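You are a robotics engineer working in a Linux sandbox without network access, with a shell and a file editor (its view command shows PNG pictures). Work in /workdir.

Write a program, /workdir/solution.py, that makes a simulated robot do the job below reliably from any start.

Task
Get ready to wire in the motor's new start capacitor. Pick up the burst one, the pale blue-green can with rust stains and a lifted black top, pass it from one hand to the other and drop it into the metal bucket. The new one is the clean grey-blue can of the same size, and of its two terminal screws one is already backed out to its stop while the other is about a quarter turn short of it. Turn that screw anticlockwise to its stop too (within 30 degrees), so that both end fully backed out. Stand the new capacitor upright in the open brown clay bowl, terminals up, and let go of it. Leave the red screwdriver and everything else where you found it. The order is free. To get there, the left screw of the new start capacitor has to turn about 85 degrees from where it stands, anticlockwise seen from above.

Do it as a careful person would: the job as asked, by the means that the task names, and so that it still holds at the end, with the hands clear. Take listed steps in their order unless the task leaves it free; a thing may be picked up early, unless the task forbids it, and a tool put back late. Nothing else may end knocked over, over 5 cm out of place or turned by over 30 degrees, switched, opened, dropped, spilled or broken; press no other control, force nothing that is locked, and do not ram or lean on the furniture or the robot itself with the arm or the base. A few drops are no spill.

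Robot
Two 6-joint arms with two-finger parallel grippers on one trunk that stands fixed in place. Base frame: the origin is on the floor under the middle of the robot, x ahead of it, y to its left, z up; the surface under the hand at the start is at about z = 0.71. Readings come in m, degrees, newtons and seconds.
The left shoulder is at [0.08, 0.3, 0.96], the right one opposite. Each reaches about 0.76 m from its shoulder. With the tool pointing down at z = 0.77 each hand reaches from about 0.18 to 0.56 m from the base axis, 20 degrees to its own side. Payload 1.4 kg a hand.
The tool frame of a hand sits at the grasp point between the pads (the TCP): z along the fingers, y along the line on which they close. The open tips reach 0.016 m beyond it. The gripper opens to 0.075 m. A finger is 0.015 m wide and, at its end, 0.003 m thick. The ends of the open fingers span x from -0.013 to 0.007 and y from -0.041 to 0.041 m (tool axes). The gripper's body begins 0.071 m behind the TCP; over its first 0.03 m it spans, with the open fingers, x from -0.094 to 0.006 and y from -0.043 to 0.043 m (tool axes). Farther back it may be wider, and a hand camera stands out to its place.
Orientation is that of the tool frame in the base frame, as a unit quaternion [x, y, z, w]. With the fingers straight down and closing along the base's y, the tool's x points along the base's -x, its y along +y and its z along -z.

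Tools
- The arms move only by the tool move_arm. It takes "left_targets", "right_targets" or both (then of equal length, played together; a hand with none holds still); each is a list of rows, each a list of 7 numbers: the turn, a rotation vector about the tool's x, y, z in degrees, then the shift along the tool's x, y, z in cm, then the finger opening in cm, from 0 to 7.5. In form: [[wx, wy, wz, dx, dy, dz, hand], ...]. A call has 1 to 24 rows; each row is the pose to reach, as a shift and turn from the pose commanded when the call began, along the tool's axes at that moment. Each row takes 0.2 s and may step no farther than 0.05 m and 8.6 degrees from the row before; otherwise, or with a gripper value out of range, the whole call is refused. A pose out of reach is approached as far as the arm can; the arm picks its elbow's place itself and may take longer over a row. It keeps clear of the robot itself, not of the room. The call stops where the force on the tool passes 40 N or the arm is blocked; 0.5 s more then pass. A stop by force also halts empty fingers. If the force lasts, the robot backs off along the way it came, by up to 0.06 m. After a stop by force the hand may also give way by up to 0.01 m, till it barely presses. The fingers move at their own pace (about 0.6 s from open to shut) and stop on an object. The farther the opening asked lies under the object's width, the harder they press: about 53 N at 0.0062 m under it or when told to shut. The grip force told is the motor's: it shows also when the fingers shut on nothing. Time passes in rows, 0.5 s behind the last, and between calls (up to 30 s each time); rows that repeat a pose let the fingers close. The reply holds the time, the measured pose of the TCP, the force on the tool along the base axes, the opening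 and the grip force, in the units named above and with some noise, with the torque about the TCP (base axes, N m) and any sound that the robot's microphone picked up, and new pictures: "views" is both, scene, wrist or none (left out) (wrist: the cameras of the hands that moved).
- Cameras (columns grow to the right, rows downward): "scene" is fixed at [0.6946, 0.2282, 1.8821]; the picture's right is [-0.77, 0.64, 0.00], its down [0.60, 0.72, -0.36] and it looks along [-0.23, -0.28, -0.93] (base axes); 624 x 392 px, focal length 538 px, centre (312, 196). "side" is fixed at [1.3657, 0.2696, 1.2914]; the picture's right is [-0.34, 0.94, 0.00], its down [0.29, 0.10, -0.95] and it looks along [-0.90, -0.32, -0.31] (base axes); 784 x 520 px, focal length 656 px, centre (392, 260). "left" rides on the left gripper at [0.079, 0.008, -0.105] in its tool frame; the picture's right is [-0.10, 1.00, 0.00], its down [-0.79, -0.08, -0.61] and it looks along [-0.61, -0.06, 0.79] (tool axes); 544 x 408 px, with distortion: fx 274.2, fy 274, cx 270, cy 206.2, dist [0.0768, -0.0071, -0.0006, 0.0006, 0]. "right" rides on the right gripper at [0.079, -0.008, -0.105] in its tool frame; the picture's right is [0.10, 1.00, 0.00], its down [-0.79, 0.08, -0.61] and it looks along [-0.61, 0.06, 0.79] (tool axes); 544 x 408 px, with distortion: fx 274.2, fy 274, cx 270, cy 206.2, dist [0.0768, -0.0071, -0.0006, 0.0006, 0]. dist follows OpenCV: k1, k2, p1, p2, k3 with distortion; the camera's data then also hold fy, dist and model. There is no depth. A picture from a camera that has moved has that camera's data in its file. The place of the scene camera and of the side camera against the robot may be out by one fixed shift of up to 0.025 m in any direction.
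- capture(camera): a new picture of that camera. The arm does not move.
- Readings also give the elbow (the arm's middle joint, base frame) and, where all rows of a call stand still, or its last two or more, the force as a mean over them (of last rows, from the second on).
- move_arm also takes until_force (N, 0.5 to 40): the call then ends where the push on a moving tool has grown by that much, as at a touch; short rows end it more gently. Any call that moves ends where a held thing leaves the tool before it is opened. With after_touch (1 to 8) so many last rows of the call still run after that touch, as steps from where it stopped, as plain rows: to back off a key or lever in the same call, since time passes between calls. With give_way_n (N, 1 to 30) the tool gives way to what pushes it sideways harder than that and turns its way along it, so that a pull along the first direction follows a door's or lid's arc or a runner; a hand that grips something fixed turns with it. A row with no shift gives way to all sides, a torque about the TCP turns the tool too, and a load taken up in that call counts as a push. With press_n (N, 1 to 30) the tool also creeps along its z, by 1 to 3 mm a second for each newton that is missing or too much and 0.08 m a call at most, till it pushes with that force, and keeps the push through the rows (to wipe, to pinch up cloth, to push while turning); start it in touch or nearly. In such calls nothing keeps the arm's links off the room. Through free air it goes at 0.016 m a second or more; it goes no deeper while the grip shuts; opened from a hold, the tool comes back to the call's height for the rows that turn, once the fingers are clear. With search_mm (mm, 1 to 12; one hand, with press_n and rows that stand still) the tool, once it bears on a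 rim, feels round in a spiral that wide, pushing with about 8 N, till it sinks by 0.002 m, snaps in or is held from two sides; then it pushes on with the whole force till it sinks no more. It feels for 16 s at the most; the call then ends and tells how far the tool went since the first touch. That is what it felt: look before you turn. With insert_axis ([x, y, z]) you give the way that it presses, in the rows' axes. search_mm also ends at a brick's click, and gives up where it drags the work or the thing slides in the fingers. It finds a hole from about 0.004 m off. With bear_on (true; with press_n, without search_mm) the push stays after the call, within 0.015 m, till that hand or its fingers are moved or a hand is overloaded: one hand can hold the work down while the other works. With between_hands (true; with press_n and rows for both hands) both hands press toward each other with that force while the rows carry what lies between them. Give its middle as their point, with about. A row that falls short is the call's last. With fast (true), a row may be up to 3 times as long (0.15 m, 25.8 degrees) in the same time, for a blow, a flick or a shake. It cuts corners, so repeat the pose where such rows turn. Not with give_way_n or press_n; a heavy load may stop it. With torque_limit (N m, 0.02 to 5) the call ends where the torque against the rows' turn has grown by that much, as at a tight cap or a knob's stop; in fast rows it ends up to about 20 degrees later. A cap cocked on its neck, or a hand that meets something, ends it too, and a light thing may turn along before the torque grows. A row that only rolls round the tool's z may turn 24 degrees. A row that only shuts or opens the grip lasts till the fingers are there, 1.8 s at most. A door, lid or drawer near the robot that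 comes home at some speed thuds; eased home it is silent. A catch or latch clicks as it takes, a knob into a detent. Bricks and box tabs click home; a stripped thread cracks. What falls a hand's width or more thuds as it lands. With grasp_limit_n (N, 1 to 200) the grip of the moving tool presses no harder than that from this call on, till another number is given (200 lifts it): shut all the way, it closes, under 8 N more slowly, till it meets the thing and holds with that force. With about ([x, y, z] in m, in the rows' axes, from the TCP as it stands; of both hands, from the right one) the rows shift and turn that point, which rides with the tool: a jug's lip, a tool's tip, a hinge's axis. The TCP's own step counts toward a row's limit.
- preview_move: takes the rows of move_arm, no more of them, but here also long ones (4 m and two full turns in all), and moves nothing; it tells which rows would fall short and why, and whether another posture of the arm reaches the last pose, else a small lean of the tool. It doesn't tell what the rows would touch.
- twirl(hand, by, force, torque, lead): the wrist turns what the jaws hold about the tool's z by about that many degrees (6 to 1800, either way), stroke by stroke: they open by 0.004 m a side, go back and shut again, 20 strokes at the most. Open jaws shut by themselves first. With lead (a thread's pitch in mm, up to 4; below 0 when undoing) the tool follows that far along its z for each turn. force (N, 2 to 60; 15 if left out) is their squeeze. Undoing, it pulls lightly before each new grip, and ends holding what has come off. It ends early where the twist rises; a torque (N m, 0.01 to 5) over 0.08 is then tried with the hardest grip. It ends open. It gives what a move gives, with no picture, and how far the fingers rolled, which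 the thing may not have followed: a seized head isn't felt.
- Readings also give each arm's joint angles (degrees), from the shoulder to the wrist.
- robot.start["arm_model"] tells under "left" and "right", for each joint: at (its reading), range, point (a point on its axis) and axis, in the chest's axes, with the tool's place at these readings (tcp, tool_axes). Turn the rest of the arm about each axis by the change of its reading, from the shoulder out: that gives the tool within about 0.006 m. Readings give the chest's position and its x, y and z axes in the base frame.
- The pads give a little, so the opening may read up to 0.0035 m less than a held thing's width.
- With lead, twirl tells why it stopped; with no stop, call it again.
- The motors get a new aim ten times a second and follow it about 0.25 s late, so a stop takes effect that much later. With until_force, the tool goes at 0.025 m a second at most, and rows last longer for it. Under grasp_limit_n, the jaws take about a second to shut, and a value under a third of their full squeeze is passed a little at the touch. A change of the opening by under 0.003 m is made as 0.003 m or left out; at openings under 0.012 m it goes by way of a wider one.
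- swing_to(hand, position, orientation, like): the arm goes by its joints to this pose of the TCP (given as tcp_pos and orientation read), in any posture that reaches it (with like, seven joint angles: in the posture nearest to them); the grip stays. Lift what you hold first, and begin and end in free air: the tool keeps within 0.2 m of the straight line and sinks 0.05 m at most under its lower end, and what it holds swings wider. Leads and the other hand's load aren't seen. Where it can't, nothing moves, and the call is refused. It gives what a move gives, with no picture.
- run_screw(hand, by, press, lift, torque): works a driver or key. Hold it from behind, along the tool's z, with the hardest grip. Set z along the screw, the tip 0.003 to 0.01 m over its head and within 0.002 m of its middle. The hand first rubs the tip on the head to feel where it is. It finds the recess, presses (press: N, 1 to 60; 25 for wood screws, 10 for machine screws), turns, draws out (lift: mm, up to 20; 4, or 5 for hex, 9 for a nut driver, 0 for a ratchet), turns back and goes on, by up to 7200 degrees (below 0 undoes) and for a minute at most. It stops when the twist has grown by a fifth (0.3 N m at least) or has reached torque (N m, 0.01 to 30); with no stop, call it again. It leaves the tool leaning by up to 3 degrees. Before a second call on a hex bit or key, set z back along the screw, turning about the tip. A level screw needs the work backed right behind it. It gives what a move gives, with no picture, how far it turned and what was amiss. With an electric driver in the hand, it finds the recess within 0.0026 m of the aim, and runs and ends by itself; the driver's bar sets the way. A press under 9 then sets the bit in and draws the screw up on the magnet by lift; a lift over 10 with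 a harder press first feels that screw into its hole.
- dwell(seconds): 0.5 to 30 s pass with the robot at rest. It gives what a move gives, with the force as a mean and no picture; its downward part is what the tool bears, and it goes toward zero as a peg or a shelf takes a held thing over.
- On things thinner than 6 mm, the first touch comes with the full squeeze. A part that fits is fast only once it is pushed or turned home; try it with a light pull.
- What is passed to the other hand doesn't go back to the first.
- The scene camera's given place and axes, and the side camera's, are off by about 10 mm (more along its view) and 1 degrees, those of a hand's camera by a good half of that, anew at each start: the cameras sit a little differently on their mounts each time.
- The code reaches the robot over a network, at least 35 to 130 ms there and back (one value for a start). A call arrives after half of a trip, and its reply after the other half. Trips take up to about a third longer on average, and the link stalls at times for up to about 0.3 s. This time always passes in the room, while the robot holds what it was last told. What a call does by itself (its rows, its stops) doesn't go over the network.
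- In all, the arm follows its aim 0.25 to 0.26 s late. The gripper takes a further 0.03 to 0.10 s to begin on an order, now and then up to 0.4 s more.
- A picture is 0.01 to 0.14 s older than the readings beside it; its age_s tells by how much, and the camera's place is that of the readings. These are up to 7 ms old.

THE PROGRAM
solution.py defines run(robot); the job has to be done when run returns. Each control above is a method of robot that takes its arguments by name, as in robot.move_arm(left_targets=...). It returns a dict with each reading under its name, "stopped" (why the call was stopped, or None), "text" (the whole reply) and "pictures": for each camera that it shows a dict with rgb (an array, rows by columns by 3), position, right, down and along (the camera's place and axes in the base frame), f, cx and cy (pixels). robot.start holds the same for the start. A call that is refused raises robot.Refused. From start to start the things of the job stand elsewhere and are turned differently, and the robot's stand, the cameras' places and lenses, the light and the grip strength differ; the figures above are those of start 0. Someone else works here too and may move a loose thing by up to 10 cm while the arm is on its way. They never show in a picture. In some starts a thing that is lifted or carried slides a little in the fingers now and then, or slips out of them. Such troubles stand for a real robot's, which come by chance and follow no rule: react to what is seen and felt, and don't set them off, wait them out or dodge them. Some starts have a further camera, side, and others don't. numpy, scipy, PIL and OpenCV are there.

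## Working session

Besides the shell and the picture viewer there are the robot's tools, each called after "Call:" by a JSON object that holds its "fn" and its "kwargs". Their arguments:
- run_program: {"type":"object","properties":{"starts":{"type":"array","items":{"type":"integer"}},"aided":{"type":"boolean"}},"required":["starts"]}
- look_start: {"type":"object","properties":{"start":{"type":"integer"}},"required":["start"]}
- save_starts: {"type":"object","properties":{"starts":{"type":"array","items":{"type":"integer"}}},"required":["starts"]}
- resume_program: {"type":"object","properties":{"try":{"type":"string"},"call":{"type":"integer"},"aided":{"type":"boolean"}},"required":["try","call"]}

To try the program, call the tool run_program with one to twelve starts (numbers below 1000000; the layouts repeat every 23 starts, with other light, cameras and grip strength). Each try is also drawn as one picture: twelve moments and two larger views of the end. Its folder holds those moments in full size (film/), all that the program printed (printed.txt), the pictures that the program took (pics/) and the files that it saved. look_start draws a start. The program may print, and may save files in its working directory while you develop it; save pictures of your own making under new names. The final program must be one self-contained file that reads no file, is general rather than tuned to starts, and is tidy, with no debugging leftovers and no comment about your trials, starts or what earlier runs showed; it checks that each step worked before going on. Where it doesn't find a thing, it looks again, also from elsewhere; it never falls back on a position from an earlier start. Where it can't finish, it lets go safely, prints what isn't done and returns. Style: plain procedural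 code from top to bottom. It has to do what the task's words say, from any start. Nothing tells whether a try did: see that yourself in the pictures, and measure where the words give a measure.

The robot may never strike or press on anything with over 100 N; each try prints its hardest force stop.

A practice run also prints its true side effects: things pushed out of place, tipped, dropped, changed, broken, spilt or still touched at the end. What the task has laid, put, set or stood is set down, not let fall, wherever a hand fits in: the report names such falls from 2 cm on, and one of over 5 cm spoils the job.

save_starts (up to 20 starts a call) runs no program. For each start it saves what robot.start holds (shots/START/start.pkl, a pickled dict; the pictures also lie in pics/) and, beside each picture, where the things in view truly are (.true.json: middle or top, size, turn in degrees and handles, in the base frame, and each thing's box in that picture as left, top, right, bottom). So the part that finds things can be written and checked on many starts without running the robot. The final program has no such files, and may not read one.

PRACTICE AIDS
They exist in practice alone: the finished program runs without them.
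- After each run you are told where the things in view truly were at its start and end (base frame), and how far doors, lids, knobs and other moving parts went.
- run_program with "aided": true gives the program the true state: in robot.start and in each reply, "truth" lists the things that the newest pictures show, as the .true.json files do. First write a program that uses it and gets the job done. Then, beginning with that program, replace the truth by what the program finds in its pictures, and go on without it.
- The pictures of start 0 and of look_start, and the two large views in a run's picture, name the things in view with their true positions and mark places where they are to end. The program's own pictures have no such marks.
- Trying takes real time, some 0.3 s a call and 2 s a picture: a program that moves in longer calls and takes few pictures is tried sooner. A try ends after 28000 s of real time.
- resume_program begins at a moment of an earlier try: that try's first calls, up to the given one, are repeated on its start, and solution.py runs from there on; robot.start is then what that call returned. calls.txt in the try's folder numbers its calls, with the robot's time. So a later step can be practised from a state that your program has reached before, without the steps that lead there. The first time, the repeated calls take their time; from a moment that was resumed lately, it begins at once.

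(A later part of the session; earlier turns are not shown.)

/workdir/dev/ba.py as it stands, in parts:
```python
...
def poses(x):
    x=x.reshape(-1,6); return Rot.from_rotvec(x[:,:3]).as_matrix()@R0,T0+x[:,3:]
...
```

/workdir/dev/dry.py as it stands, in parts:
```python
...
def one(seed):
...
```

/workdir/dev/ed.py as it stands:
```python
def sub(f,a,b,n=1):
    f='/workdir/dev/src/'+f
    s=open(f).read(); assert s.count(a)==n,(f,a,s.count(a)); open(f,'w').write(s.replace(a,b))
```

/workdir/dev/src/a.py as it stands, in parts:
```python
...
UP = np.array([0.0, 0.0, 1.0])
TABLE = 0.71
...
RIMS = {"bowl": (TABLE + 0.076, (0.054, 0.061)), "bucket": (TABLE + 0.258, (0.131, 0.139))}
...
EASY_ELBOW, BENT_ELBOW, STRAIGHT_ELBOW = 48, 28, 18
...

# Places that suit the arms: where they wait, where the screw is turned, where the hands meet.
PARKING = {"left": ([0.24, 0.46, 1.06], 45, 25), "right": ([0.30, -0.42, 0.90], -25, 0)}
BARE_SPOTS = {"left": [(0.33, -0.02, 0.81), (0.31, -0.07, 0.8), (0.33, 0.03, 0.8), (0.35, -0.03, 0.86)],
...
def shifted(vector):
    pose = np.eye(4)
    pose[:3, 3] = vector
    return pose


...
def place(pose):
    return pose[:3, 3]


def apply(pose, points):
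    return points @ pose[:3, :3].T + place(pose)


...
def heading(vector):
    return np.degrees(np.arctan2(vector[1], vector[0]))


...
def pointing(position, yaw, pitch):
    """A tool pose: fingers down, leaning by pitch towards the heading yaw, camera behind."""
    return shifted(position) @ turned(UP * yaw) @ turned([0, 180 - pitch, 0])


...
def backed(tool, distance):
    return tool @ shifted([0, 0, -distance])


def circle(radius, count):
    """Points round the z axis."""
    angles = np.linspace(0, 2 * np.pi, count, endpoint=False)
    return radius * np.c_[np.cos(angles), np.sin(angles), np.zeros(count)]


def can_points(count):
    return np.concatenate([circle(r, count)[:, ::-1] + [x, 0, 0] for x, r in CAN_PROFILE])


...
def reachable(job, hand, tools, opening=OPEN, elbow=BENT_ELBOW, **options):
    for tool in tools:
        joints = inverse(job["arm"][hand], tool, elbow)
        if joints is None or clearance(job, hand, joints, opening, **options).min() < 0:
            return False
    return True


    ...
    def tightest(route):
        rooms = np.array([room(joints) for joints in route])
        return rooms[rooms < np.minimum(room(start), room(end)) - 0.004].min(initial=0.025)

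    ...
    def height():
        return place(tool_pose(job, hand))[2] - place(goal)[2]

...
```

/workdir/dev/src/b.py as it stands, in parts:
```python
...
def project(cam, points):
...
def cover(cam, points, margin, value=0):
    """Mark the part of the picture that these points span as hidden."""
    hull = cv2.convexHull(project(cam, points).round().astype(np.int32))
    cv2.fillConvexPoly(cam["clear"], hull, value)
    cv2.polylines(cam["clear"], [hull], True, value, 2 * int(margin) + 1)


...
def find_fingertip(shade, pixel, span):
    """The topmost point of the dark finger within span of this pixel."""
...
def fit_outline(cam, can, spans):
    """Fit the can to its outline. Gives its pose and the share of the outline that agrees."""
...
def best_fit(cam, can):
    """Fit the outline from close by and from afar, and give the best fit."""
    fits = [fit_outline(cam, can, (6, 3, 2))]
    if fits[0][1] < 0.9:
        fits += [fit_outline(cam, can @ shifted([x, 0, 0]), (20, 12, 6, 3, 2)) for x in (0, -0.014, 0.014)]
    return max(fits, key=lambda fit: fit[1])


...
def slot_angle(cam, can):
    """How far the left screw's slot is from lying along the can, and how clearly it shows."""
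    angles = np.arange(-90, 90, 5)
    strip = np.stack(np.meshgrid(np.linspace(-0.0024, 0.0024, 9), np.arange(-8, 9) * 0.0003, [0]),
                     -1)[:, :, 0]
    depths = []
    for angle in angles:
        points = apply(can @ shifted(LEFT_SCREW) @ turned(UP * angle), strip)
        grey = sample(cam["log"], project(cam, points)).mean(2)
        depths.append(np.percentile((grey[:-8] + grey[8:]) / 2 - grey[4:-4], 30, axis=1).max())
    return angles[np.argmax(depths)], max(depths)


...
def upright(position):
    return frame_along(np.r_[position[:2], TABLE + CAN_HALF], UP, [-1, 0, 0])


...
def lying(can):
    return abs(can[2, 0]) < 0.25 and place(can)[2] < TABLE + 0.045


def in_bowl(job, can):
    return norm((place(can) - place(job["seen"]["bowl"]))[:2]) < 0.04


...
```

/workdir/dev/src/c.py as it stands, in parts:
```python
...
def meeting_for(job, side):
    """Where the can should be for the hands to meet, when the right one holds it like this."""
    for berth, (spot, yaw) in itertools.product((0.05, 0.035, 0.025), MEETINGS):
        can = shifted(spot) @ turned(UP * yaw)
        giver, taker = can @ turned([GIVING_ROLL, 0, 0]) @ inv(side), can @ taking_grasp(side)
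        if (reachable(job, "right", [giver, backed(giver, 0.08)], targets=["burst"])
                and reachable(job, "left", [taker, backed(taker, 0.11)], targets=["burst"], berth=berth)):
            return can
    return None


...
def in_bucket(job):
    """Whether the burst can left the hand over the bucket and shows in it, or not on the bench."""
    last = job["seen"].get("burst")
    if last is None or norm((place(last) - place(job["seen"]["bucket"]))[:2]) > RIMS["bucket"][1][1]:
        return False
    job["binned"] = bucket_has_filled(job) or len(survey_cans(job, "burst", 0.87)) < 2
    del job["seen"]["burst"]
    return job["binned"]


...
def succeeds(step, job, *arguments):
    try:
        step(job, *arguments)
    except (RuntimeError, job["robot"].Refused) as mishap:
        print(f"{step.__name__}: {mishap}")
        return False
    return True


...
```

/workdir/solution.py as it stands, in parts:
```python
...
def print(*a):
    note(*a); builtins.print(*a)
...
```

```bash
cd /workdir; cut -c1-190 runs/023_start141/trace.txt
```

```text
bin_burst_can: the left hand doesn't hold the can
  3 t123.7 l set_grip<free_hand p [ 0.382 -0.212  0.806] err [-0.  3. -3.] [ 0.6 -0.1 -0.3] F [-0.9, 2.5, 0.6] o 0.006 q [  60.   55.  104.  -43.   84. -102.]
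  4 t125.3 l shift_hand<back_off p [ 0.359 -0.166  0.824] err [ -2.  -1. -11.] [ 1.   0.  -0.4] F [0.0, -4.0, -1.9] o 0.006 q [  60.   46.  119.  -49.   83. -102.]
  5 t127.4 l set_grip<free_hand p [ 0.359 -0.166  0.826] err [-2. -1. -9.] [ 0.9  0.1 -0.1] F [0.6, -1.6, -4.1] o 0.0749 q [  60.   45.  119.  -48.   83. -102.]
  8 t140.4 l travel<park p [0.243 0.461 1.06 ] err [3. 1. 0.] [ 0.4 -0.4  0.3] F [2.3, 2.5, 2.2] o 0.0749 q [-41. -17. 102.  70.  91.   3.]
  9 t142.2 r set_grip<free_hand p [ 0.303 -0.418  0.9  ] err [ 3.  2. -1.] [-0.3  0.1 -0.3] F [2.8, -0.8, -0.8] o 0.0749 q [-26.  12. 110.  58.  90.  -1.]
  10 t144.7 r travel<succeeds p [ 0.376 -0.213  0.853] err [3. 2. 2.] [-0.4 -0.5 -0.2] F [-0.3, -0.1, 2.9] o 0.0749 q [ 15.  14. 118.  32.  90.  -0.]
  view 0 right (call 11)
    outline burst [ 0.4037 -0.2073  0.735 ] [ 0.4934 -0.2914  0.7307] 0.9643
    label unlike 0.5095
    identify burst 0.2274 0.0482 False
    end 144 0.7451
    inked 2046 489
  12 t147.3 r travel<succeeds p [ 0.463 -0.293  0.848] err [ 1. -1.  2.] [-0.  -0.6  0.2] F [-7.1, 0.2, -0.8] o 0.0749 q [ 1. 29. 98. 38. 90.  0.]
  view 1 right (call 13)
    outline burst [ 0.4934 -0.2914  0.7307] [ 0.4979 -0.2901  0.7327] 0.9417
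    label 0.5954 15 0.5264
    identify burst 0.2925 0.0468 False
    end 144 0.3662
    inked 370 3272
    found burst [ 0.4979 -0.2901  0.7327] [ 0.6928  0.7204 -0.0326] [-0.4178  0.3641 -0.8324]
  14 t149.9 r travel<park p [ 0.302 -0.42   0.897] err [ 2.  1. -3.] [ 0.2 -0.2  0.2] F [3.1, -1.1, -0.1] o 0.0749 q [-26.  12. 111.  57.  90.  -1.]
  view 2 scene (call 15)
    sight bucket 0.6047 [0.465 0.214 0.968]
  16 t152.5 r travel<succeeds p [ 0.463 -0.287  0.855] err [-4.  4.  4.] [-0.1  0.2 -0.2] F [-5.3, -1.0, -0.5] o 0.0749 q [ 2. 29. 96. 40. 90.  0.]
  view 3 right (call 17)
    outline burst [ 0.4979 -0.2901  0.735 ] [ 0.4978 -0.2896  0.7331] 0.9333
    label 0.5908 12 0.4275
    identify burst 0.2716 0.0593 False
    end 144 0.3443
    inked 373 3301
    found burst [ 0.4978 -0.2896  0.7331] [ 0.6974  0.7156 -0.0402] [-0.4255  0.3682 -0.8267]
  18 t154.8 r set_grip<pick_up p [ 0.463 -0.287  0.855] err [-4.  4.  4.] [-0.1  0.2 -0.2] F [-5.9, 0.1, 0.1] o 0.0749 q [ 2. 29. 96. 40. 90.  0.]
  19 t157.4 r travel<pick_up p [ 0.505 -0.283  0.829] err [-1. -2.  3.] [ 0.5 -0.3  0.4] F [-9.8, -2.3, -0.4] o 0.0749 q [  4.  44.  77.  51.  84. -41.]
  view 4 right (call 20)
    track 0.9569 [ 0.      0.0012 -0.0011] 0.9992
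  21 t158.8 r reach<pick_up p [ 0.507 -0.274  0.784] err [-5. -1.  4.] [-0.5 -0.4  0.2] F [-5.5, -0.3, 0.6] o 0.0749 q [  5.  51.  76.  47.  84. -41.]
  22 t160.0 r reach<pick_up p [ 0.515 -0.272  0.779] err [-2.  0.  4.] [ 0.  -0.5  0.2] F [-5.4, -0.6, 0.2] o 0.0749 q [  5.  52.  74.  47.  85. -41.]
  23 t161.1 r reach<pick_up p [ 0.515 -0.273  0.779] err [0. 0. 4.] [ 0.4 -0.6  0.2] F [0.2, -1.1, 1.3] o 0.0749 q [  5.  52.  74.  47.  85. -41.]
  24 t162.3 r reach<pick_up p [ 0.512 -0.273  0.778] err [-0.  0.  3.] [ 0.3 -0.1  0.2] F [-3.1, 0.3, 0.0] o 0.0749 q [  5.  52.  74.  48.  85. -41.]
  view 5 right (call 25)
    track 0.9224 [ 0.001  -0.0011  0.0002] 1.0
  26 t163.7 r reach<pick_up p [ 0.518 -0.27   0.74 ] err [ 1. -1.  5.] [ 0.2 -0.  -0. ] F [-2.2, -0.2, 1.2] o 0.0749 q [  5.  57.  74.  42.  85. -41.]
  27 t164.9 r reach<pick_up p [ 0.52  -0.27   0.737] err [ 3. -2.  7.] [ 0.7 -0.4 -0.1] F [-0.5, -0.5, 1.3] o 0.0749 q [  5.  58.  74.  41.  85. -41.]
  28 t166.0 r reach<pick_up p [ 0.516 -0.27   0.734] err [ 2. -2.  5.] [ 0.5 -0.2 -0.2] F [-3.5, -0.5, 2.1] o 0.0749 q [  5.  58.  74.  41.  84. -41.]
  29 t167.2 r reach<pick_up p [ 0.518 -0.27   0.735] err [ 1. -2.  5.] [ 0.3 -0.1  0. ] F [-1.9, -0.8, 0.1] o 0.0749 q [  5.  58.  74.  42.  84. -41.]
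  30 t169.3 r set_grip<close_on p [ 0.517 -0.269  0.735] err [ 1. -2.  5.] [0.4 0.  0. ] F [-3.3, -0.7, 2.0] o 0.0494 q [  5.  58.  74.  42.  84. -41.]
  31 t170.7 r shift_hand<rise p [ 0.509 -0.27   0.771] err [ -7.  -3. -14.] [-0.8  1.4  0.2] F [4.7, 0.1, -6.5] o 0.0494 q [  5.  54.  73.  49.  84. -41.]
  view 6 right (call 32)
    held right 0.9405 [ 0.0261  0.0001 -0.0017] [-0.9884  0.0053  0.1517] [ 0.0273 -0.     -0.0031] [-0.9855  0.      0.1699]
  33 t173.2 r travel<pass_can p [ 0.433 -0.189  0.806] err [ -3.  -3. -11.] [ 1.2  0.9 -0.3] F [2.9, -0.3, -3.2] o 0.0494 q [ 3. 42. 94. 40. 56. -5.]
  36 t185.9 l travel<pass_can p [ 0.357 -0.101  0.865] err [ 3. -1.  4.] [-0.2  0.3  0.1] F [-0.1, -0.4, 2.5] o 0.0749 q [  52.   31.  135.  -49.   72. -101.]
  view 7 right (call 37)
    held right 0.9167 [ 0.0261  0.0002 -0.0015] [-0.9883  0.0032  0.1524] [ 0.0261  0.0001 -0.0017] [-0.9884  0.0053  0.1517]
  view 8 left (call 38)
    taking [ 0.4081 -0.2089  0.8142] [0.9772 0.2045 0.0571] [ 0.407  -0.1937  0.8043] 0.9348
  39 t188.1 l reach<pass_can p [ 0.361 -0.153  0.847] err [-1.  1.  5.] [-0.4 -0.1 -0. ] F [-2.0, 2.2, 1.6] o 0.0749 q [  57.   40.  123.  -49.   77. -102.]
  40 t189.2 l reach<pass_can p [ 0.361 -0.153  0.837] err [-2.  2.  0.] [ 0.1 -0.3 -0.3] F [-0.8, 2.4, 2.4] o 0.0749 q [  57.   42.  123.  -49.   77. -102.]
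  41 t190.4 l reach<pass_can p [ 0.362 -0.154  0.84 ] err [-2.  2. -2.] [ 0.3 -0.4 -0.2] F [-1.1, 2.0, 1.0] o 0.0749 q [  57.   42.  123.  -49.   77. -102.]
  42 t191.6 l reach<pass_can p [ 0.363 -0.154  0.84 ] err [-1.  2. -3.] [ 0.4 -0.1 -0.2] F [-0.2, 1.3, -1.0] o 0.0749 q [  57.   42.  122.  -49.   77. -102.]
  view 9 left (call 43)
    taking [ 0.4045 -0.2089  0.8162] [0.968  0.2375 0.0808] [ 0.4081 -0.2089  0.8142] 0.8947
  44 t193.4 l reach<pass_can p [ 0.368 -0.185  0.834] err [0. 1. 6.] [-0.5 -0.   0.2] F [-0.9, 4.2, 2.5] o 0.0749 q [  59.   47.  115.  -47.   82. -101.]
  45 t194.6 l reach<pass_can p [ 0.368 -0.184  0.824] err [1. 2. 2.] [-0.  -0.   0.4] F [-1.1, 2.7, 3.1] o 0.0749 q [  59.   48.  114.  -47.   82. -101.]
  46 t195.7 l reach<pass_can p [ 0.368 -0.185  0.826] err [ 1.  3. -1.] [ 0.3 -0.1  0.3] F [-1.5, 1.1, 0.8] o 0.0749 q [  59.   48.  114.  -47.   82. -101.]
  47 t196.9 l reach<pass_can p [ 0.368 -0.186  0.827] err [ 1.  3. -3.] [ 0.3 -0.1  0.2] F [-0.3, 1.6, -1.2] o 0.0749 q [  60.   48.  114.  -47.   82. -101.]
  view 10 left (call 48)
    taking [ 0.4035 -0.2074  0.8174] [0.9566 0.2724 0.1037] [ 0.4045 -0.2089  0.8162] 0.75
  49 t198.7 l reach<pass_can p [ 0.379 -0.214  0.819] err [1. 1. 4.] [-0.5 -0.1 -0. ] F [-2.4, 4.1, 2.1] o 0.0749 q [  61.   54.  105.  -45.   85. -101.]
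  50 t199.9 l reach<pass_can p [ 0.378 -0.214  0.814] err [0. 1. 4.] [-0.6 -0.2 -0.1] F [-0.6, 3.8, 2.3] o 0.0749 q [  61.   54.  104.  -45.   86. -101.]
  51 t201.9 l set_grip<close_on p [ 0.379 -0.214  0.814] err [1. 1. 3.] [-0.3  0.1 -0.1] F [-1.5, 4.0, 1.4] o 0.0486 q [  61.   54.  104.  -44.   86. -101.]
  52 t203.8 r set_grip<let_go p [ 0.433 -0.189  0.807] err [-3. -3. -9.] [ 0.8  0.7 -0. ] F [2.4, 0.6, -2.2] o 0.0749 q [ 3. 42. 94. 40. 55. -5.]
  53 t205.8 r shift_hand<back_off p [ 0.43  -0.235  0.873] err [-4. -2. -9.] [0.4 0.9 0.8] F [0.6, 0.8, -2.2] o 0.0749 q [ -4.  36.  88.  58.  55. -12.]
  54 t208.2 r travel<park p [ 0.304 -0.421  0.899] err [ 4. -1. -1.] [-0.2 -0.1 -0.5] F [3.9, -1.6, -0.6] o 0.0749 q [-26.  12. 110.  58.  90.  -2.]
  view 11 left (call 55)
    held left 0.6543 [0.0257 0.0005 0.0023] [ 0.9929 -0.0204  0.1171] [0.026  0.     0.0019] [0.9959 0.     0.0904]
  view 12 scene (call 56)
    sight bucket 0.6054 [0.4658 0.2142 0.968 ]
  58 t216.3 l travel<bin_burst_can p [0.484 0.209 1.078] err [-2. -0. -4.] [0.  1.1 0.4] F [-10.6, 2.6, -9.5] o 0.0486 q [12. 24. 54. 73. 90. -0.]
  view 13 scene (call 59)
    still bucket 0.7174 0.9741
  TEXT heard: thud
  60 t218.4 l set_grip<let_go p [0.486 0.209 1.081] err [-1. -0. -2.] [0.  0.7 0.2] F [-3.8, 1.0, -3.4] o 0.0746 q [12. 24. 53. 73. 90. -0.]
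  61 t221.5 l travel<park p [0.242 0.461 1.06 ] err [2. 1. 0.] [0.1 0.1 0.2] F [0.3, -0.3, 1.2] o 0.0746 q [-41. -17. 101.  71.  92.   3.]
  view 14 scene (call 62)
    filled 1.0 172
True
```

View /workdir/runs/023_start141/film.png

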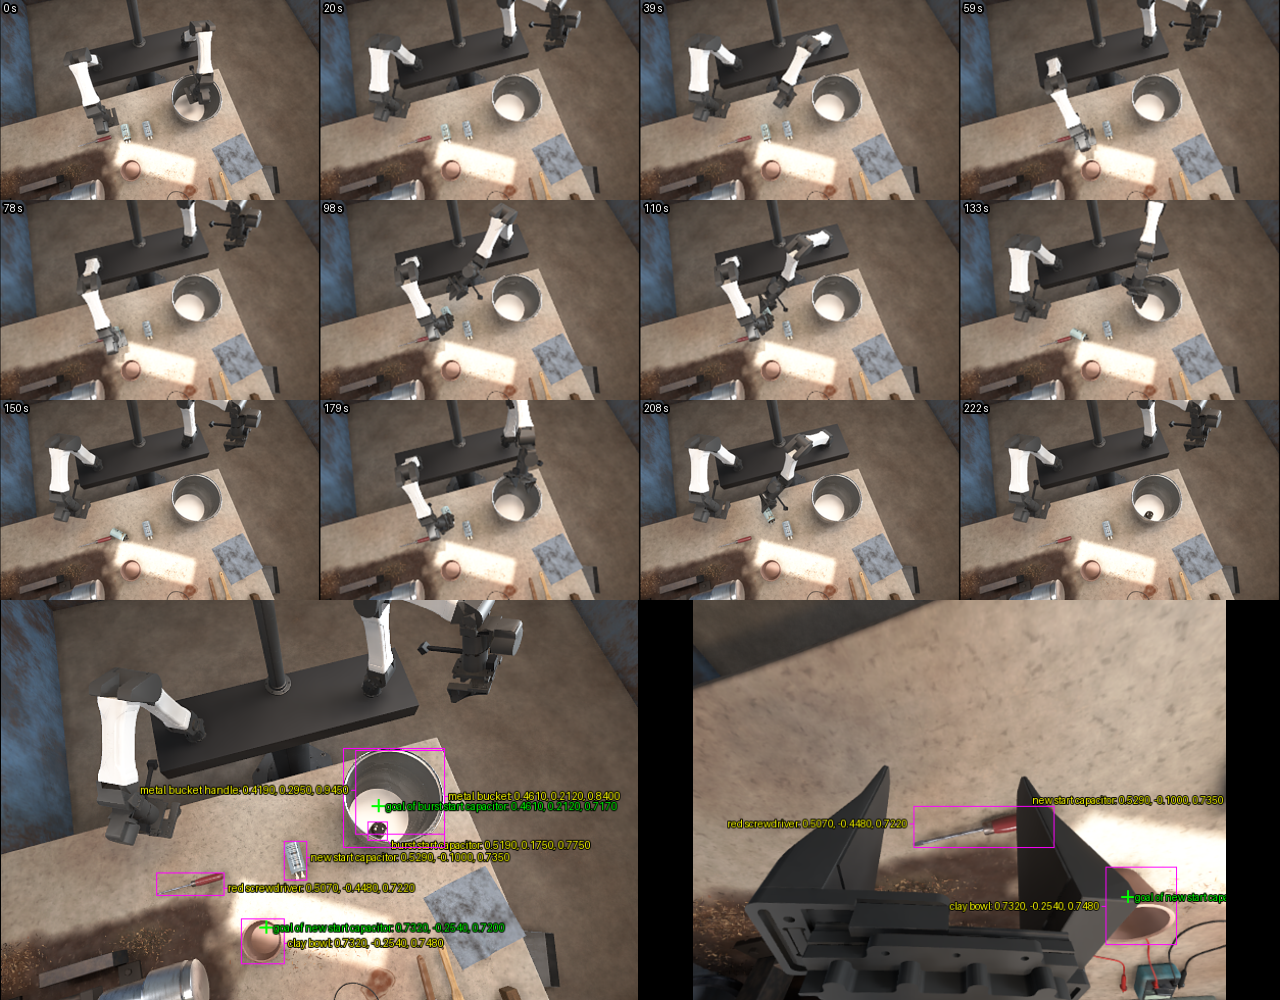

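```bash
cd /workdir; python3 dev/build.py resume 022_start139 21 "$(cat dev/slip.txt)
travel(job,'left', pointing([0.45,0.10,0.90], -30, 50))
slip('left'); print(attempt(job, bin_burst_can, TRIES)); put_down(job)"
```

```text
call 62 /workdir/runs/022_start139
1579 lines
```

Call:
{"fn": "resume_program", "kwargs": {"try": "runs/022_start139", "call": 62}}

```text
start 139: the program ran to its end; ended at 184 s after 36 calls; force stops 0; side effects: none; picture: runs/024_start139/film.png
truly, at the start (base frame, m): burst start capacitor middle [0.511, -0.19, 0.735], turned -90.0 degrees; metal bucket middle [0.654, 0.366, 0.841], turned 28.0 degrees; left screw of the new start capacitor middle [0.583, -0.04, 0.737], turned to 1110.0 degrees (shut 0.0, open 1200.0); new start capacitor middle [0.529, -0.05, 0.735], turned -90.0 degrees; clay bowl middle [0.775, -0.154, 0.748], turned -62.0 degrees; red screwdriver middle [0.502, -0.397, 0.723], turned -90.0 degrees; metal bucket handle middle [0.697, 0.284, 0.946], turned to 93.0 degrees (shut 93.0, open -93.0); right screw of the new start capacitor middle [0.583, -0.059, 0.737], turned to 1200.0 degrees (shut 0.0, open 1200.0)
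truly, at the end (base frame, m): burst start capacitor middle [0.655, 0.308, 0.739], turned -88.0 degrees; metal bucket middle [0.651, 0.366, 0.841], turned 29.0 degrees; left screw of the new start capacitor middle [0.583, -0.04, 0.737], turned to 1110.0 degrees (shut 0.0, open 1200.0); new start capacitor middle [0.529, -0.05, 0.735], turned -90.0 degrees; clay bowl middle [0.775, -0.154, 0.748], turned -62.0 degrees; red screwdriver middle [0.502, -0.397, 0.723], turned -90.0 degrees
truly, parts that move: left screw of the new start capacitor turns from 0 (shut) to 1200 (open) degrees: 1110 at the start, 1110 to 1110 on the way, 1110 at the end; metal bucket handle turns from 93 (shut) to -93 (open) degrees: 93 at the start, 93 to 93 on the way, 93 at the end; right screw of the new start capacitor turns from 0 (shut) to 1200 (open) degrees: 1200 at the start, 1200 to 1200 on the way, 1200 at the end
bin_burst_can: the left hand doesn't hold the can
True
```

```bash
cd /workdir; cut -c1-190 runs/024_start139/trace.txt
```

```text
  1 t109.9 l travel<_run p [0.444 0.101 0.886] err [ -6.   1. -14.] [0.6 2.3 0.3] F [3.5, -1.4, -2.4] o 0.049 q [ 26.  12. 125.  -4.  87.  -3.]
bin_burst_can: the left hand doesn't hold the can
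  4 t115.7 l set_grip<free_hand p [0.446 0.101 0.892] err [-4.  1. -8.] [0.5 1.4 0.3] F [3.0, -0.9, -1.3] o 0.0061 q [ 26.  11. 125.  -5.  87.  -3.]
  5 t118.0 l set_grip<free_hand p [0.448 0.1   0.894] err [-2.  0. -6.] [0.3 0.8 0.2] F [1.9, -0.1, -0.8] o 0.075 q [ 26.  11. 125.  -5.  87.  -3.]
  6 t122.1 l travel<park p [0.241 0.458 1.058] err [ 1. -2. -2.] [0.3 0.3 0.7] F [0.1, 0.4, -1.5] o 0.075 q [-41. -17. 102.  71.  92.   3.]
  7 t123.9 r set_grip<free_hand p [ 0.302 -0.416  0.902] err [2. 4. 2.] [-0.3  0.5 -0.3] F [2.0, -0.8, -0.5] o 0.075 q [-26.  12. 110.  59.  90.  -1.]
  8 t129.4 r travel<succeeds p [0.414 0.084 0.857] err [ 1. -1.  6.] [-0.2 -0.8  0.1] F [-2.2, -2.8, 0.2] o 0.075 q [47. 59. 43. 62. 90. -0.]
  view 0 right (call 9)
  10 t135.5 r travel<park p [ 0.298 -0.419  0.897] err [-2.  1. -3.] [ 0.2  0.4 -0. ] F [2.6, -1.1, 1.5] o 0.075 q [-26.  12. 111.  58.  90.  -1.]
  view 1 scene (call 11)
    patch [ 0.516 -0.048  0.735] 1.0 0.2989 0.0048
    patch [ 0.8   -0.592  0.735] 0.6333 0.2963 -0.0152
    patch [ 0.636 -0.008  0.735] 0.8917 0.2718 0.0447
    patch [0.776 0.528 0.735] 0.4301 0.2853 -0.0132
    patch [0.856 0.388 0.735] 0.4146 0.2807 -0.0111
    patch [0.82  0.516 0.735] 0.3265 0.2823 -0.0132
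  12 t140.1 r travel<succeeds p [ 0.566 -0.044  0.882] err [ 1. -0.  7.] [-0.2 -0.4  0. ] F [3.9, 1.5, 1.6] o 0.075 q [27. 62. 34. 59. 90.  0.]
  view 2 right (call 13)
    outline burst [ 0.636 -0.008  0.735] [ 0.646  -0.0064  0.738 ] 0.8583
    label unlike 0.4152
    identify burst 0.3052 0.0369 False
    end 144 0.4065
    inked 231 50
    found burst [ 0.646  -0.0064  0.738 ] [ 0.8745 -0.4846 -0.0199] [-0.1749 -0.277  -0.9448]
  14 t144.9 r travel<park p [ 0.302 -0.421  0.898] err [ 2. -1. -2.] [ 0.2  0.3 -0. ] F [-0.3, 1.5, -1.2] o 0.075 q [-26.  12. 110.  58.  90.  -1.]
  15 t146.9 l set_grip<pick_up p [0.241 0.458 1.06 ] err [ 1. -2. -0.] [0.3 0.1 0.5] F [0.2, 0.3, -0.8] o 0.075 q [-41. -17. 102.  71.  92.   3.]
  17 t155.5 l travel<pick_up p [0.582 0.028 0.794] err [ 2. -2.  6.] [-0.2 -0.6  0. ] F [0.2, 0.1, 1.2] o 0.075 q [ 27.  50.  94. -20.  89.  -1.]
  view 3 left (call 18)
    track 0.9595 [ 0.0051 -0.0125  0.0044] 0.9973
  19 t157.2 l reach<pick_up p [0.618 0.003 0.772] err [1. 1. 7.] [-0.4 -0.5 -0.3] F [-1.9, 0.7, 2.7] o 0.075 q [ 27.  61.  80. -20.  86.  -2.]
  20 t158.4 l reach<pick_up p [0.616 0.003 0.761] err [0. 1. 4.] [-0.4 -0.1 -0.1] F [-5.2, 2.9, 2.5] o 0.075 q [ 27.  62.  80. -20.  86.  -3.]
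  21 t159.7 l reach<pick_up p [0.616 0.002 0.762] err [-1.  1.  1.] [-0.   0.1  0.1] F [-2.0, 1.2, 1.7] o 0.075 q [ 27.  62.  80. -20.  86.  -3.]
  22 t160.9 l reach<pick_up p [0.617 0.002 0.762] err [-1.  1. -1.] [0.2 0.4 0.3] F [-2.0, 1.6, -0.2] o 0.075 q [ 27.  62.  80. -20.  86.  -3.]
  view 4 left (call 23)
    track 0.9327 [-0.0016  0.0115  0.0018] 0.9888
  24 t162.5 l reach<pick_up p [ 0.65  -0.005  0.748] err [1. 1. 6.] [ 0.1 -0.9  0.4] F [-10.3, 6.2, 4.3] o 0.075 q [ 28.  71.  65. -14.  94.   2.]
  25 t163.8 l reach<pick_up p [ 0.647 -0.007  0.742] err [1. 1. 5.] [ 0.2 -0.5  0.3] F [-5.8, 4.4, 1.9] o 0.075 q [ 28.  72.  64. -13.  94.   3.]
  26 t165.8 l set_grip<close_on p [ 0.648 -0.009  0.742] err [ 1. -1.  6.] [ 0.1 -0.5  0.2] F [0.7, 0.3, 1.2] o 0.05 q [ 29.  72.  63. -12.  94.   3.]
  27 t167.3 l shift_hand<rise p [ 0.637 -0.002  0.764] err [-10.   6. -28.] [0.  3.5 0.5] F [6.8, -2.9, -4.7] o 0.0498 q [28. 67. 65. -5. 94.  3.]
  view 5 left (call 28)
    held left 0.8784 [ 0.0011 -0.0086  0.0014] [-0.5748 -0.2797  0.769 ] [0.0005 0.     0.0016] [-0.5791  0.      0.8153]
    held left 0.9175 [ 0.0083 -0.005   0.0034] [-0.4484 -0.2132  0.868 ] [0.0005 0.     0.0016] [-0.5791  0.      0.8153]
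    held left 0 [0.0008 0.     0.0014] [-0.3969  0.      0.9178] [0.0005 0.     0.0016] [-0.5791  0.      0.8153]
    held left 0.7778 [0.0114 0.0089 0.0023] [-0.4019  0.0968  0.9106] [0.0005 0.     0.0016] [-0.5791  0.      0.8153]
    held left 0.9375 [ 0.0034 -0.0026 -0.0006] [-0.609  -0.1333  0.7819] [0.0005 0.     0.0016] [-0.5791  0.      0.8153]
    held left 0.78 [-0.0029  0.0118 -0.0057] [-0.735  0.206  0.646] [0.0005 0.     0.0016] [-0.5791  0.      0.8153]
  view 6 left (call 29)
    held left 0.88 [ 0.001  -0.0089  0.0012] [-0.5768 -0.2869  0.7649] [0.0005 0.     0.0016] [-0.5791  0.      0.8153]
    held left 0.9231 [ 0.0033 -0.0031 -0.0008] [-0.6116 -0.1452  0.7777] [0.0005 0.     0.0016] [-0.5791  0.      0.8153]
    held left 0 [0.0008 0.     0.0014] [-0.3969  0.      0.9178] [0.0005 0.     0.0016] [-0.5791  0.      0.8153]
    held left 0.8081 [0.0113 0.009  0.0024] [-0.4023  0.0958  0.9105] [0.0005 0.     0.0016] [-0.5791  0.      0.8153]
    held left 0.8861 [ 0.0035 -0.0029 -0.0006] [-0.6061 -0.1405  0.7829] [0.0005 0.     0.0016] [-0.5791  0.      0.8153]
    held left 0.8302 [-0.0031  0.0115 -0.0057] [-0.7373  0.1986  0.6457] [0.0005 0.     0.0016] [-0.5791  0.      0.8153]
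  view 7 scene (call 30)
    sight bucket 0.6568 [0.6485 0.3631 0.968 ]
  32 t176.2 l travel<bin_burst_can p [0.639 0.362 1.055] err [ -8.  -1. -14.] [ 0.1  2.8 -0.1] F [-4.2, -0.6, -2.8] o 0.0498 q [-6. 31. 65. 27. 90.  0.]
  view 8 scene (call 33)
    still bucket 0.8152 0.9354
  TEXT heard: thud
  34 t178.4 l set_grip<let_go p [0.644 0.362 1.067] err [-4. -1. -2.] [ 0.1  1.  -0. ] F [-3.6, -0.3, -1.7] o 0.0747 q [-6. 31. 64. 27. 90.  0.]
  35 t183.3 l travel<park p [0.243 0.461 1.062] err [3. 1. 2.] [ 0.2 -0.6  0.5] F [1.8, 0.9, 1.6] o 0.0747 q [-41. -17. 101.  70.  92.   3.]
  view 9 scene (call 36)
    filled 1.0 519
True
```

```bash
cd /workdir; ls runs/022_start143; for d in runs/017* runs/019* runs/020* runs/022*; do f=$d/trace.txt; [ -f $f ] || f=$d/printed.txt; echo "$d: $(grep 'sight bowl' $f | sed 's/.*\[/[/' | cut -c1-16 | uniq | tr '\n' ' ')"; done | cut -c1-220
```

```text
calls.txt
film
film.png
log.pkl
pics
printed.txt
solution.py
trace.txt
runs/017_start49: [ 0.6987 -0.2249 [ 0.6986 -0.2246 [ 0.7308 -0.2562 [ 0.7309 -0.2562 [ 0.731  -0.2561 [ 0.7288 -0.2567 
runs/017_start51: [ 0.7421 -0.1346 [ 0.7422 -0.1346 [ 0.7351 -0.1485 [ 0.7343 -0.1479 [ 0.7346 -0.1483 [ 0.7309 -0.147  
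runs/017_start57: [ 0.7599 -0.0403 [ 0.7598 -0.0402 [ 0.7667 -0.0446 [ 0.7668 -0.0445 [ 0.7688 -0.0446 
runs/017_start62: [ 0.776  -0.1106 [ 0.7759 -0.1107 [ 0.7914 -0.0984 [ 0.7914 -0.0983 [ 0.7914 -0.0984 [ 0.7913 -0.0984 [ 0.7914 -0.0984 [ 0.7913 -0.0984 [ 0.7914 -0.0984 [ 0.7912 -0.0985 
runs/017_start63: [ 0.8482 -0.208  [ 0.8    -0.2263 [ 0.7999 -0.2263 [ 0.8    -0.2264 [ 0.7687 -0.2471 
runs/017_start68: [ 0.7827 -0.0598 [ 0.7828 -0.0598 [ 0.7861 -0.0577 [ 0.7862 -0.0578 [ 0.7864 -0.0577 [ 0.7865 -0.0575 
runs/019_start100: [ 0.7221 -0.1653 [ 0.7221 -0.1652 [ 0.7557 -0.1643 [ 0.7557 -0.1644 [ 0.7558 -0.1645 [ 0.7562 -0.1665 
runs/019_start101: [ 0.6718 -0.2177 [ 0.6644 -0.2229 [ 0.6645 -0.2228 [ 0.6642 -0.2231 [ 0.6584 -0.2279 
runs/019_start102: 
runs/019_start103: [ 0.7604 -0.0316 [ 0.7674 -0.0441 [ 0.7675 -0.0441 [ 0.7682 -0.0438 
runs/019_start104: [ 0.7145 -0.1137 [ 0.7081 -0.1178 [ 0.7078 -0.118  [ 0.7079 -0.1179 [ 0.7069 -0.1179 [ 0.7068 -0.1168 [ 0.7071 -0.117  [ 0.7069 -0.1167 [ 0.7071 -0.1173 [ 0.7071 -0.1172 [ 0.707 -0.117   [ 0.7068 -0.11
runs/019_start62: [ 0.776  -0.1106 [ 0.7759 -0.1107 [ 0.7909 -0.0971 [ 0.7904 -0.0975 
runs/019_start63: [ 0.8482 -0.208  [ 0.8483 -0.2081 [ 0.8169 -0.2262 [ 0.817  -0.2263 [ 0.817  -0.2262 
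runs/019_start68: [ 0.7827 -0.0598 [ 0.7828 -0.0598 [ 0.7858 -0.0574 [ 0.7861 -0.0579 [ 0.7861 -0.0578 [ 0.7861 -0.0575 
runs/020_start102: [ 0.7611 -0.0595 [ 0.761  -0.0596 [ 0.7647 -0.0459 [ 0.7645 -0.0459 [ 0.7646 -0.0458 [ 0.7663 -0.0466 
runs/020_start115: [ 0.7848 -0.197  [ 0.7847 -0.1968 [ 0.7685 -0.2266 [ 0.7685 -0.2265 [ 0.7693 -0.2268 
runs/020_start117: [ 0.7919 -0.0715 [ 0.7695 -0.093  [ 0.7706 -0.0964 
runs/020_start121: [ 0.6907 -0.0466 [ 0.6907 -0.0467 [ 0.7225 -0.0441 [ 0.7226 -0.0441 [ 0.7227 -0.044  
runs/020_start122: [ 0.6762 -0.2099 [ 0.6764 -0.2099 [ 0.6988 -0.2071 [ 0.6988 -0.2072 [ 0.6986 -0.207  [ 0.6988 -0.2078 
runs/020_start128: [0.7228 0.0311 0 [0.7228 0.0313 0 [0.7226 0.0282 0 [0.7227 0.0281 0 [0.7228 0.028  0 
runs/020_start129: [ 0.7001 -0.1191 [ 0.7    -0.1191 [ 0.7051 -0.1487 [ 0.705  -0.1487 [ 0.705  -0.1486 [ 0.7055 -0.149  
runs/020_start130: [ 0.6783 -0.2271 [ 0.6785 -0.2272 [ 0.7134 -0.2072 [ 0.7134 -0.2073 [ 0.7129 -0.2096 
runs/020_start133: [ 0.7798 -0.0418 [ 0.7799 -0.0418 [ 0.7502 -0.0271 [ 0.7512 -0.0267 
runs/020_start134: [ 0.731  -0.0578 [ 0.7447 -0.0522 [ 0.7447 -0.0523 [ 0.7447 -0.0522 [ 0.7422 -0.0526 [ 0.7416 -0.0518 [ 0.7415 -0.0519 [ 0.7413 -0.0519 [ 0.7419 -0.0521 [ 0.7413 -0.0518 [ 0.7412 -0.0519 [ 0.7416 -0.05
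runs/020_start135: [ 0.7306 -0.2864 [ 0.7307 -0.2865 [ 0.7124 -0.2901 [ 0.7125 -0.2902 [ 0.7125 -0.2903 [ 0.7125 -0.2904 [ 0.7125 -0.2903 [ 0.7131 -0.2907 
runs/020_start136: [ 0.7623 -0.1513 [ 0.7625 -0.1514 [ 0.7956 -0.1592 [ 0.7954 -0.1592 [ 0.7956 -0.1591 [ 0.7963 -0.159  
runs/022_start135: [ 0.7306 -0.2864 [ 0.7307 -0.2865 [ 0.7129 -0.2912 [ 0.713  -0.2911 [ 0.7132 -0.2912 [ 0.7139 -0.2916 
runs/022_start138: [ 0.7602 -0.2388 [ 0.76   -0.2388 [ 0.7787 -0.2259 [ 0.7789 -0.2259 [ 0.7803 -0.226  [ 0.7798 -0.2269 
runs/022_start139: [ 0.7642 -0.1578 [ 0.7643 -0.1579 [ 0.7725 -0.1494 [ 0.7727 -0.1495 [ 0.7726 -0.1498 [ 0.7738 -0.1514 
runs/022_start141: [ 0.7745 -0.2597 [ 0.7744 -0.2597 [ 0.7319 -0.254  [ 0.7329 -0.2541 [ 0.733  -0.2542 [ 0.7326 -0.2541 
runs/022_start142: [ 0.7065 -0.1289 [ 0.7065 -0.1287 [ 0.7361 -0.1407 [ 0.7361 -0.1406 [ 0.7362 -0.1438 
runs/022_start143: [ 0.7058 -0.1554 [ 0.7314 -0.1506 [ 0.732  -0.1511 
runs/022_start146: [ 0.7562 -0.1829 [ 0.7561 -0.1831 [ 0.7557 -0.1639 [ 0.7559 -0.1635 [ 0.7558 -0.1636 [ 0.7579 -0.1643 
runs/022_start147: [ 0.6787 -0.2265 [ 0.6775 -0.2258 [ 0.6655 -0.2228 [ 0.6652 -0.2229 [ 0.667  -0.2237 [ 0.6674 -0.224  
runs/022_start149: [ 0.7605 -0.0504 [ 0.7677 -0.0425 [ 0.7676 -0.0426 [ 0.7677 -0.0426 
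runs/022_start150: [ 0.7127 -0.1303 [ 0.7125 -0.1303 [ 0.7074 -0.1183 [ 0.7077 -0.1183 [ 0.7078 -0.1181 [ 0.7096 -0.1201 
runs/022_start154: [ 0.7762 -0.1176 [ 0.7764 -0.1176 [ 0.7929 -0.1004 [ 0.7929 -0.1005 [ 0.793  -0.1004 [ 0.7941 -0.1016 
runs/022_start160: [ 0.7918 -0.0374 [ 0.7916 -0.0374 [ 0.7876 -0.0581 [ 0.7875 -0.0581 [ 0.7875 -0.058  [ 0.7877 -0.058  
```

```bash
cd /workdir; python3 dev/build.py final; awk 'length>100 {print FILENAME":"FNR": "length": "$0}' solution.py; python3 -m pyflakes solution.py 2>&1 | head; python3 - <<'E'
import ast,re
s=open('/workdir/solution.py').read(); t=ast.parse(s)
names=[n.name for n in t.body if isinstance(n,ast.FunctionDef)]
for n in t.body:
    if isinstance(n,ast.Assign):
        for x in ast.walk(n.targets[0]):
            if isinstance(x,ast.Name): names.append(x.id)
print([n for n in names if len(re.findall(r'\b'+n+r'\b',s))<2])
for f in t.body:
    if isinstance(f,ast.FunctionDef):
        st={x.id for x in ast.walk(f) if isinstance(x,ast.Name) and isinstance(x.ctx,ast.Store)}|{a.arg for a in f.args.args}
        ld={x.id for x in ast.walk(f) if isinstance(x,ast.Name) and isinstance(x.ctx,ast.Load)}
        if st-ld-{'_'}: print(f.name, st-ld)
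E
```

```text
1497 lines
solution.py:74: 104: BARE_SPOTS = {"left": [(0.33, -0.02, 0.81), (0.31, -0.07, 0.8), (0.33, 0.03, 0.8), (0.35, -0.03, 0.86)],
solution.py:75: 105:               "right": [(0.32, -0.2, 0.82), (0.31, -0.1, 0.81), (0.31, -0.28, 0.81), (0.29, -0.2, 0.86)]}
solution.py:387: 106:     route = next((route for route in routes if tightest(route) > 0.02), None) or max(routes, key=tightest)
solution.py:527: 102:             found.append([find_fingertip(shade, pixel + shift, span) for pixel in project(cam, tips)])
solution.py:566: 101:     score = blue * (change[..., 2] - change[..., 0]) + contrast * np.minimum(norm(change, axis=2), 1)
solution.py:621: 107:         fits += [fit_outline(cam, can @ shifted([x, 0, 0]), (20, 12, 6, 3, 2)) for x in (0, -0.014, 0.014)]
solution.py:815: 102:     spots = np.stack(np.meshgrid(np.linspace(-0.04, 0.04, 17), np.linspace(-0.015, 0.015, 7), [0.02]),
solution.py:858: 102:     """A picture from the hand in which the bowl's near wall is marked as hiding what is behind it."""
solution.py:862: 103:         cover(cam, apply(bowl, np.r_[circle(outer, 24), circle(0.045, 24) - UP * (height - TABLE)]), 0)
solution.py:872: 103:     fits = [best_fit(cam, start) for start in [guess] + patches + [upright(place(p)) for p in patches]]
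solution.py:876: 107:         if share > (0.62 if could_rest else 0.85) and away < 0.25 and -0.01 < place(can)[2] - TABLE < 0.11:
solution.py:909: 101:         if between_pads and now[:3, 0] @ held[:3, 0] > 0.5 and (share > 0.6 or labelled is not None):
solution.py:981: 106:         cover(cam, apply(job["seen"]["bucket"], np.r_[circle(0.145, 24), circle(0.1, 24) - UP * 0.26]), 1)
solution.py:1067: 101:     """A tool pose in a can's frame: so far along it, leaning along it by pitch, round it by roll."""
solution.py:1073: 101:     """The first of the grasps that brush other things least, with reach to spare if there is one."""
solution.py:1075: 101:     for brush, elbow, grasp in itertools.product((0, 0.008, 0.02), (EASY_ELBOW, BENT_ELBOW), grasps):
solution.py:1159: 106:                 and reachable(job, "left", [taker, backed(taker, 0.11)], targets=["burst"], berth=berth)):
solution.py:1210: 101:     if last is None or norm((place(last) - place(job["seen"]["bucket"]))[:2]) > RIMS["bucket"][1][1]:
solution.py:1233: 101:     tools = (pointing(mouth - short * out + UP * height, heading(out), pitch) @ shifted(-place(held))
solution.py:1234: 107:              for short in (0, 0.02, 0.04) for height in (0.085, 0.11, 0.14) for pitch in range(15, 91, 15))
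solution.py:1260: 101:     suits = lying(can) and can[2, 2] > 0.9 and reachable(job, "right", tools, 0.014, targets=["new"])
solution.py:1340: 102:     for short, lean, swing in itertools.product((0, 0.005, 0.01, 0.015), (0, 3, -3, 6), (0, 15, -15)):
solution.py:1408: 101:     """Lift the left hand, which may start in or by the bucket, straight up over the rim's height."""
python3.13: No module named pyflakes
[]
```

```bash
cd /workdir/dev; cp -r src src_022; python3 - <<'E'
from ed import sub
sub('a.py','''BARE_SPOTS = {"left": [(0.33, -0.02, 0.81), (0.31, -0.07, 0.8), (0.33, 0.03, 0.8), (0.35, -0.03, 0.86)],
              "right": [(0.32, -0.2, 0.82), (0.31, -0.1, 0.81), (0.31, -0.28, 0.81), (0.29, -0.2, 0.86)]}
''','''BARE_SPOTS = {
    "left": [(0.33, -0.02, 0.81), (0.31, -0.07, 0.8), (0.33, 0.03, 0.8), (0.35, -0.03, 0.86)],
    "right": [(0.32, -0.2, 0.82), (0.31, -0.1, 0.81), (0.31, -0.28, 0.81), (0.29, -0.2, 0.86)]}
''')
sub('a.py','''# Places that suit the arms: where they wait, where the screw is turned, where the hands meet.
''','''# Places that suit the arms: where they wait, where a hand's camera checks its fingertips,
# where the screw is turned and where the hands meet.
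''')
sub('a.py','''    route = next((route for route in routes if tightest(route) > 0.02), None) or max(routes, key=tightest)
''','''    roomy = (route for route in routes if tightest(route) > 0.02)
    route = next(roomy, None) or max(routes, key=tightest)
''')
sub('b.py','''            found.append([find_fingertip(shade, pixel + shift, span) for pixel in project(cam, tips)])
            shift = np.mean(found[-1] - project(cam, tips), 0)
''','''            expected = project(cam, tips)
            found.append([find_fingertip(shade, pixel + shift, span) for pixel in expected])
            shift = np.mean(found[-1] - expected, 0)
''')
sub('b.py','''    score = blue * (change[..., 2] - change[..., 0]) + contrast * np.minimum(norm(change, axis=2), 1)
''','''    score = blue * (change[..., 2] - change[..., 0]) + contrast * norm(change, axis=2).clip(0, 1)
''')
sub('b.py','''        fits += [fit_outline(cam, can @ shifted([x, 0, 0]), (20, 12, 6, 3, 2)) for x in (0, -0.014, 0.014)]
''','''        fits += [fit_outline(cam, can @ shifted([x, 0, 0]), (20, 12, 6, 3, 2))
                 for x in (0, -0.014, 0.014)]
''')
sub('b.py','''    spots = np.stack(np.meshgrid(np.linspace(-0.04, 0.04, 17), np.linspace(-0.015, 0.015, 7), [0.02]),
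                     -1)[:, :, 0]
''','''    spots = sheet(np.linspace(-0.04, 0.04, 17), np.linspace(-0.015, 0.015, 7), 0.02)
''')
sub('b.py','''    strip = np.stack(np.meshgrid(np.linspace(-0.0024, 0.0024, 9), np.arange(-8, 9) * 0.0003, [0]),
                     -1)[:, :, 0]
''','''    strip = sheet(np.linspace(-0.0024, 0.0024, 9), np.arange(-8, 9) * 0.0003, 0)
''')
sub('a.py','''def can_points(count):''','''def sheet(xs, ys, z):
    """A grid of points, one row for each y."""
    return np.stack(np.meshgrid(xs, ys, [z]), -1)[:, :, 0]


def can_points(count):''')
sub('b.py','''    """A picture from the hand in which the bowl's near wall is marked as hiding what is behind it."""
''','''    """A picture from the hand, with what lies behind the bowl's near wall marked as hidden."""
''')
sub('b.py','''        cover(cam, apply(bowl, np.r_[circle(outer, 24), circle(0.045, 24) - UP * (height - TABLE)]), 0)
''','''        foot = circle(0.045, 24) - UP * (height - TABLE)
        cover(cam, apply(bowl, np.r_[circle(outer, 24), foot]), 0)
''')
sub('b.py','''    fits = [best_fit(cam, start) for start in [guess] + patches + [upright(place(p)) for p in patches]]
''','''    starts = [guess] + patches + [upright(place(patch)) for patch in patches]
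    fits = [best_fit(cam, start) for start in starts]
''')
sub('b.py','''        if share > (0.62 if could_rest else 0.85) and away < 0.25 and -0.01 < place(can)[2] - TABLE < 0.11:
''','''        on_bench = away < 0.25 and -0.01 < place(can)[2] - TABLE < 0.11
        if on_bench and share > (0.62 if could_rest else 0.85):
''')
sub('b.py','''        if between_pads and now[:3, 0] @ held[:3, 0] > 0.5 and (share > 0.6 or labelled is not None):
''','''        sure = share > 0.6 or labelled is not None
        if sure and between_pads and now[:3, 0] @ held[:3, 0] > 0.5:
''')
sub('b.py','''        cover(cam, apply(job["seen"]["bucket"], np.r_[circle(0.145, 24), circle(0.1, 24) - UP * 0.26]), 1)
''','''        bucket = np.r_[circle(0.145, 24), circle(0.1, 24) - UP * 0.26]
        cover(cam, apply(job["seen"]["bucket"], bucket), 1)
''')
sub('c.py','''    """A tool pose in a can's frame: so far along it, leaning along it by pitch, round it by roll."""
''','''    """A tool pose in a can's frame: so far along it, leaning along it and round it."""
''')
sub('c.py','''    """The first of the grasps that brush other things least, with reach to spare if there is one."""
''','''    """The first of the grasps that brush other things least, if possible with reach to spare."""
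''')
sub('c.py','''    for brush, elbow, grasp in itertools.product((0, 0.008, 0.02), (EASY_ELBOW, BENT_ELBOW), grasps):
''','''    choices = itertools.product((0, 0.008, 0.02), (EASY_ELBOW, BENT_ELBOW), grasps)
    for brush, elbow, grasp in choices:
''')
sub('c.py','''        if (reachable(job, "right", [giver, backed(giver, 0.08)], targets=["burst"])
                and reachable(job, "left", [taker, backed(taker, 0.11)], targets=["burst"], berth=berth)):
''','''        giving, taking = [giver, backed(giver, 0.08)], [taker, backed(taker, 0.11)]
        if (reachable(job, "right", giving, targets=["burst"])
                and reachable(job, "left", taking, targets=["burst"], berth=berth)):
''')
sub('c.py','''    last = job["seen"].get("burst")
    if last is None or norm((place(last) - place(job["seen"]["bucket"]))[:2]) > RIMS["bucket"][1][1]:
''','''    last = job["seen"].get("burst")
    if last is None or apart(last, job["seen"]["bucket"]) > RIMS["bucket"][1][1]:
''')
sub('b.py','''    return norm((place(can) - place(job["seen"]["bowl"]))[:2]) < 0.04
''','''    return apart(can, job["seen"]["bowl"]) < 0.04
''')
sub('a.py','''def apply(pose, points):''','''def apart(a, b):
    """The level distance between two poses."""
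    return norm((place(a) - place(b))[:2])


def apply(pose, points):''')
sub('c.py','''    tools = (pointing(mouth - short * out + UP * height, heading(out), pitch) @ shifted(-place(held))
             for short in (0, 0.02, 0.04) for height in (0.085, 0.11, 0.14) for pitch in range(15, 91, 15))
''','''    spots = [mouth - short * out + UP * height
             for short in (0, 0.02, 0.04) for height in (0.085, 0.11, 0.14)]
    tools = (pointing(spot, heading(out), pitch) @ shifted(-place(held))
             for spot in spots for pitch in range(15, 91, 15))
''')
sub('c.py','''    suits = lying(can) and can[2, 2] > 0.9 and reachable(job, "right", tools, 0.014, targets=["new"])
    return can if suits else None
''','''    label_up = lying(can) and can[2, 2] > 0.9
    return can if label_up and reachable(job, "right", tools, 0.014, targets=["new"]) else None
''')
sub('c.py','''    for short, lean, swing in itertools.product((0, 0.005, 0.01, 0.015), (0, 3, -3, 6), (0, 15, -15)):
''','''    choices = itertools.product((0, 0.005, 0.01, 0.015), (0, 3, -3, 6), (0, 15, -15))
    for short, lean, swing in choices:
''')
sub('c.py','''    """Lift the left hand, which may start in or by the bucket, straight up over the rim's height."""
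''','''    """Lift the left hand, which may start in or by the bucket, straight up over its rim."""
''')
sub('c.py','''    except (RuntimeError, job["robot"].Refused) as mishap:''','''    except (RuntimeError, ValueError, cv2.error, job["robot"].Refused) as mishap:''')
E
cd ..; python3 dev/build.py final; awk 'length>100 {print FILENAME":"FNR": "length": "$0}' solution.py; grep -n "sheet\b" dev/src/*.py; python3 dev/build.py; cd dev; timeout 500 python3 dry.py 0 60 | tail -8
```

```text
1520 lines
dev/src/a.py:165:def sheet(xs, ys, z):
dev/src/b.py:316:    strip = sheet(np.linspace(-0.0024, 0.0024, 9), np.arange(-8, 9) * 0.0003, 0)
dev/src/b.py:390:    spots = sheet(np.linspace(-0.04, 0.04, 17), np.linspace(-0.015, 0.015, 7), 0.02)
1592 lines
bad 0 70.96777129173279
```

```bash
cd /workdir; python3 dev/build.py final; python3 -c "import ast;ast.parse(open('/workdir/solution.py').read())"; grep -c trace solution.py; cp solution.py dev/final_A.py
```

```text
1520 lines
0
```

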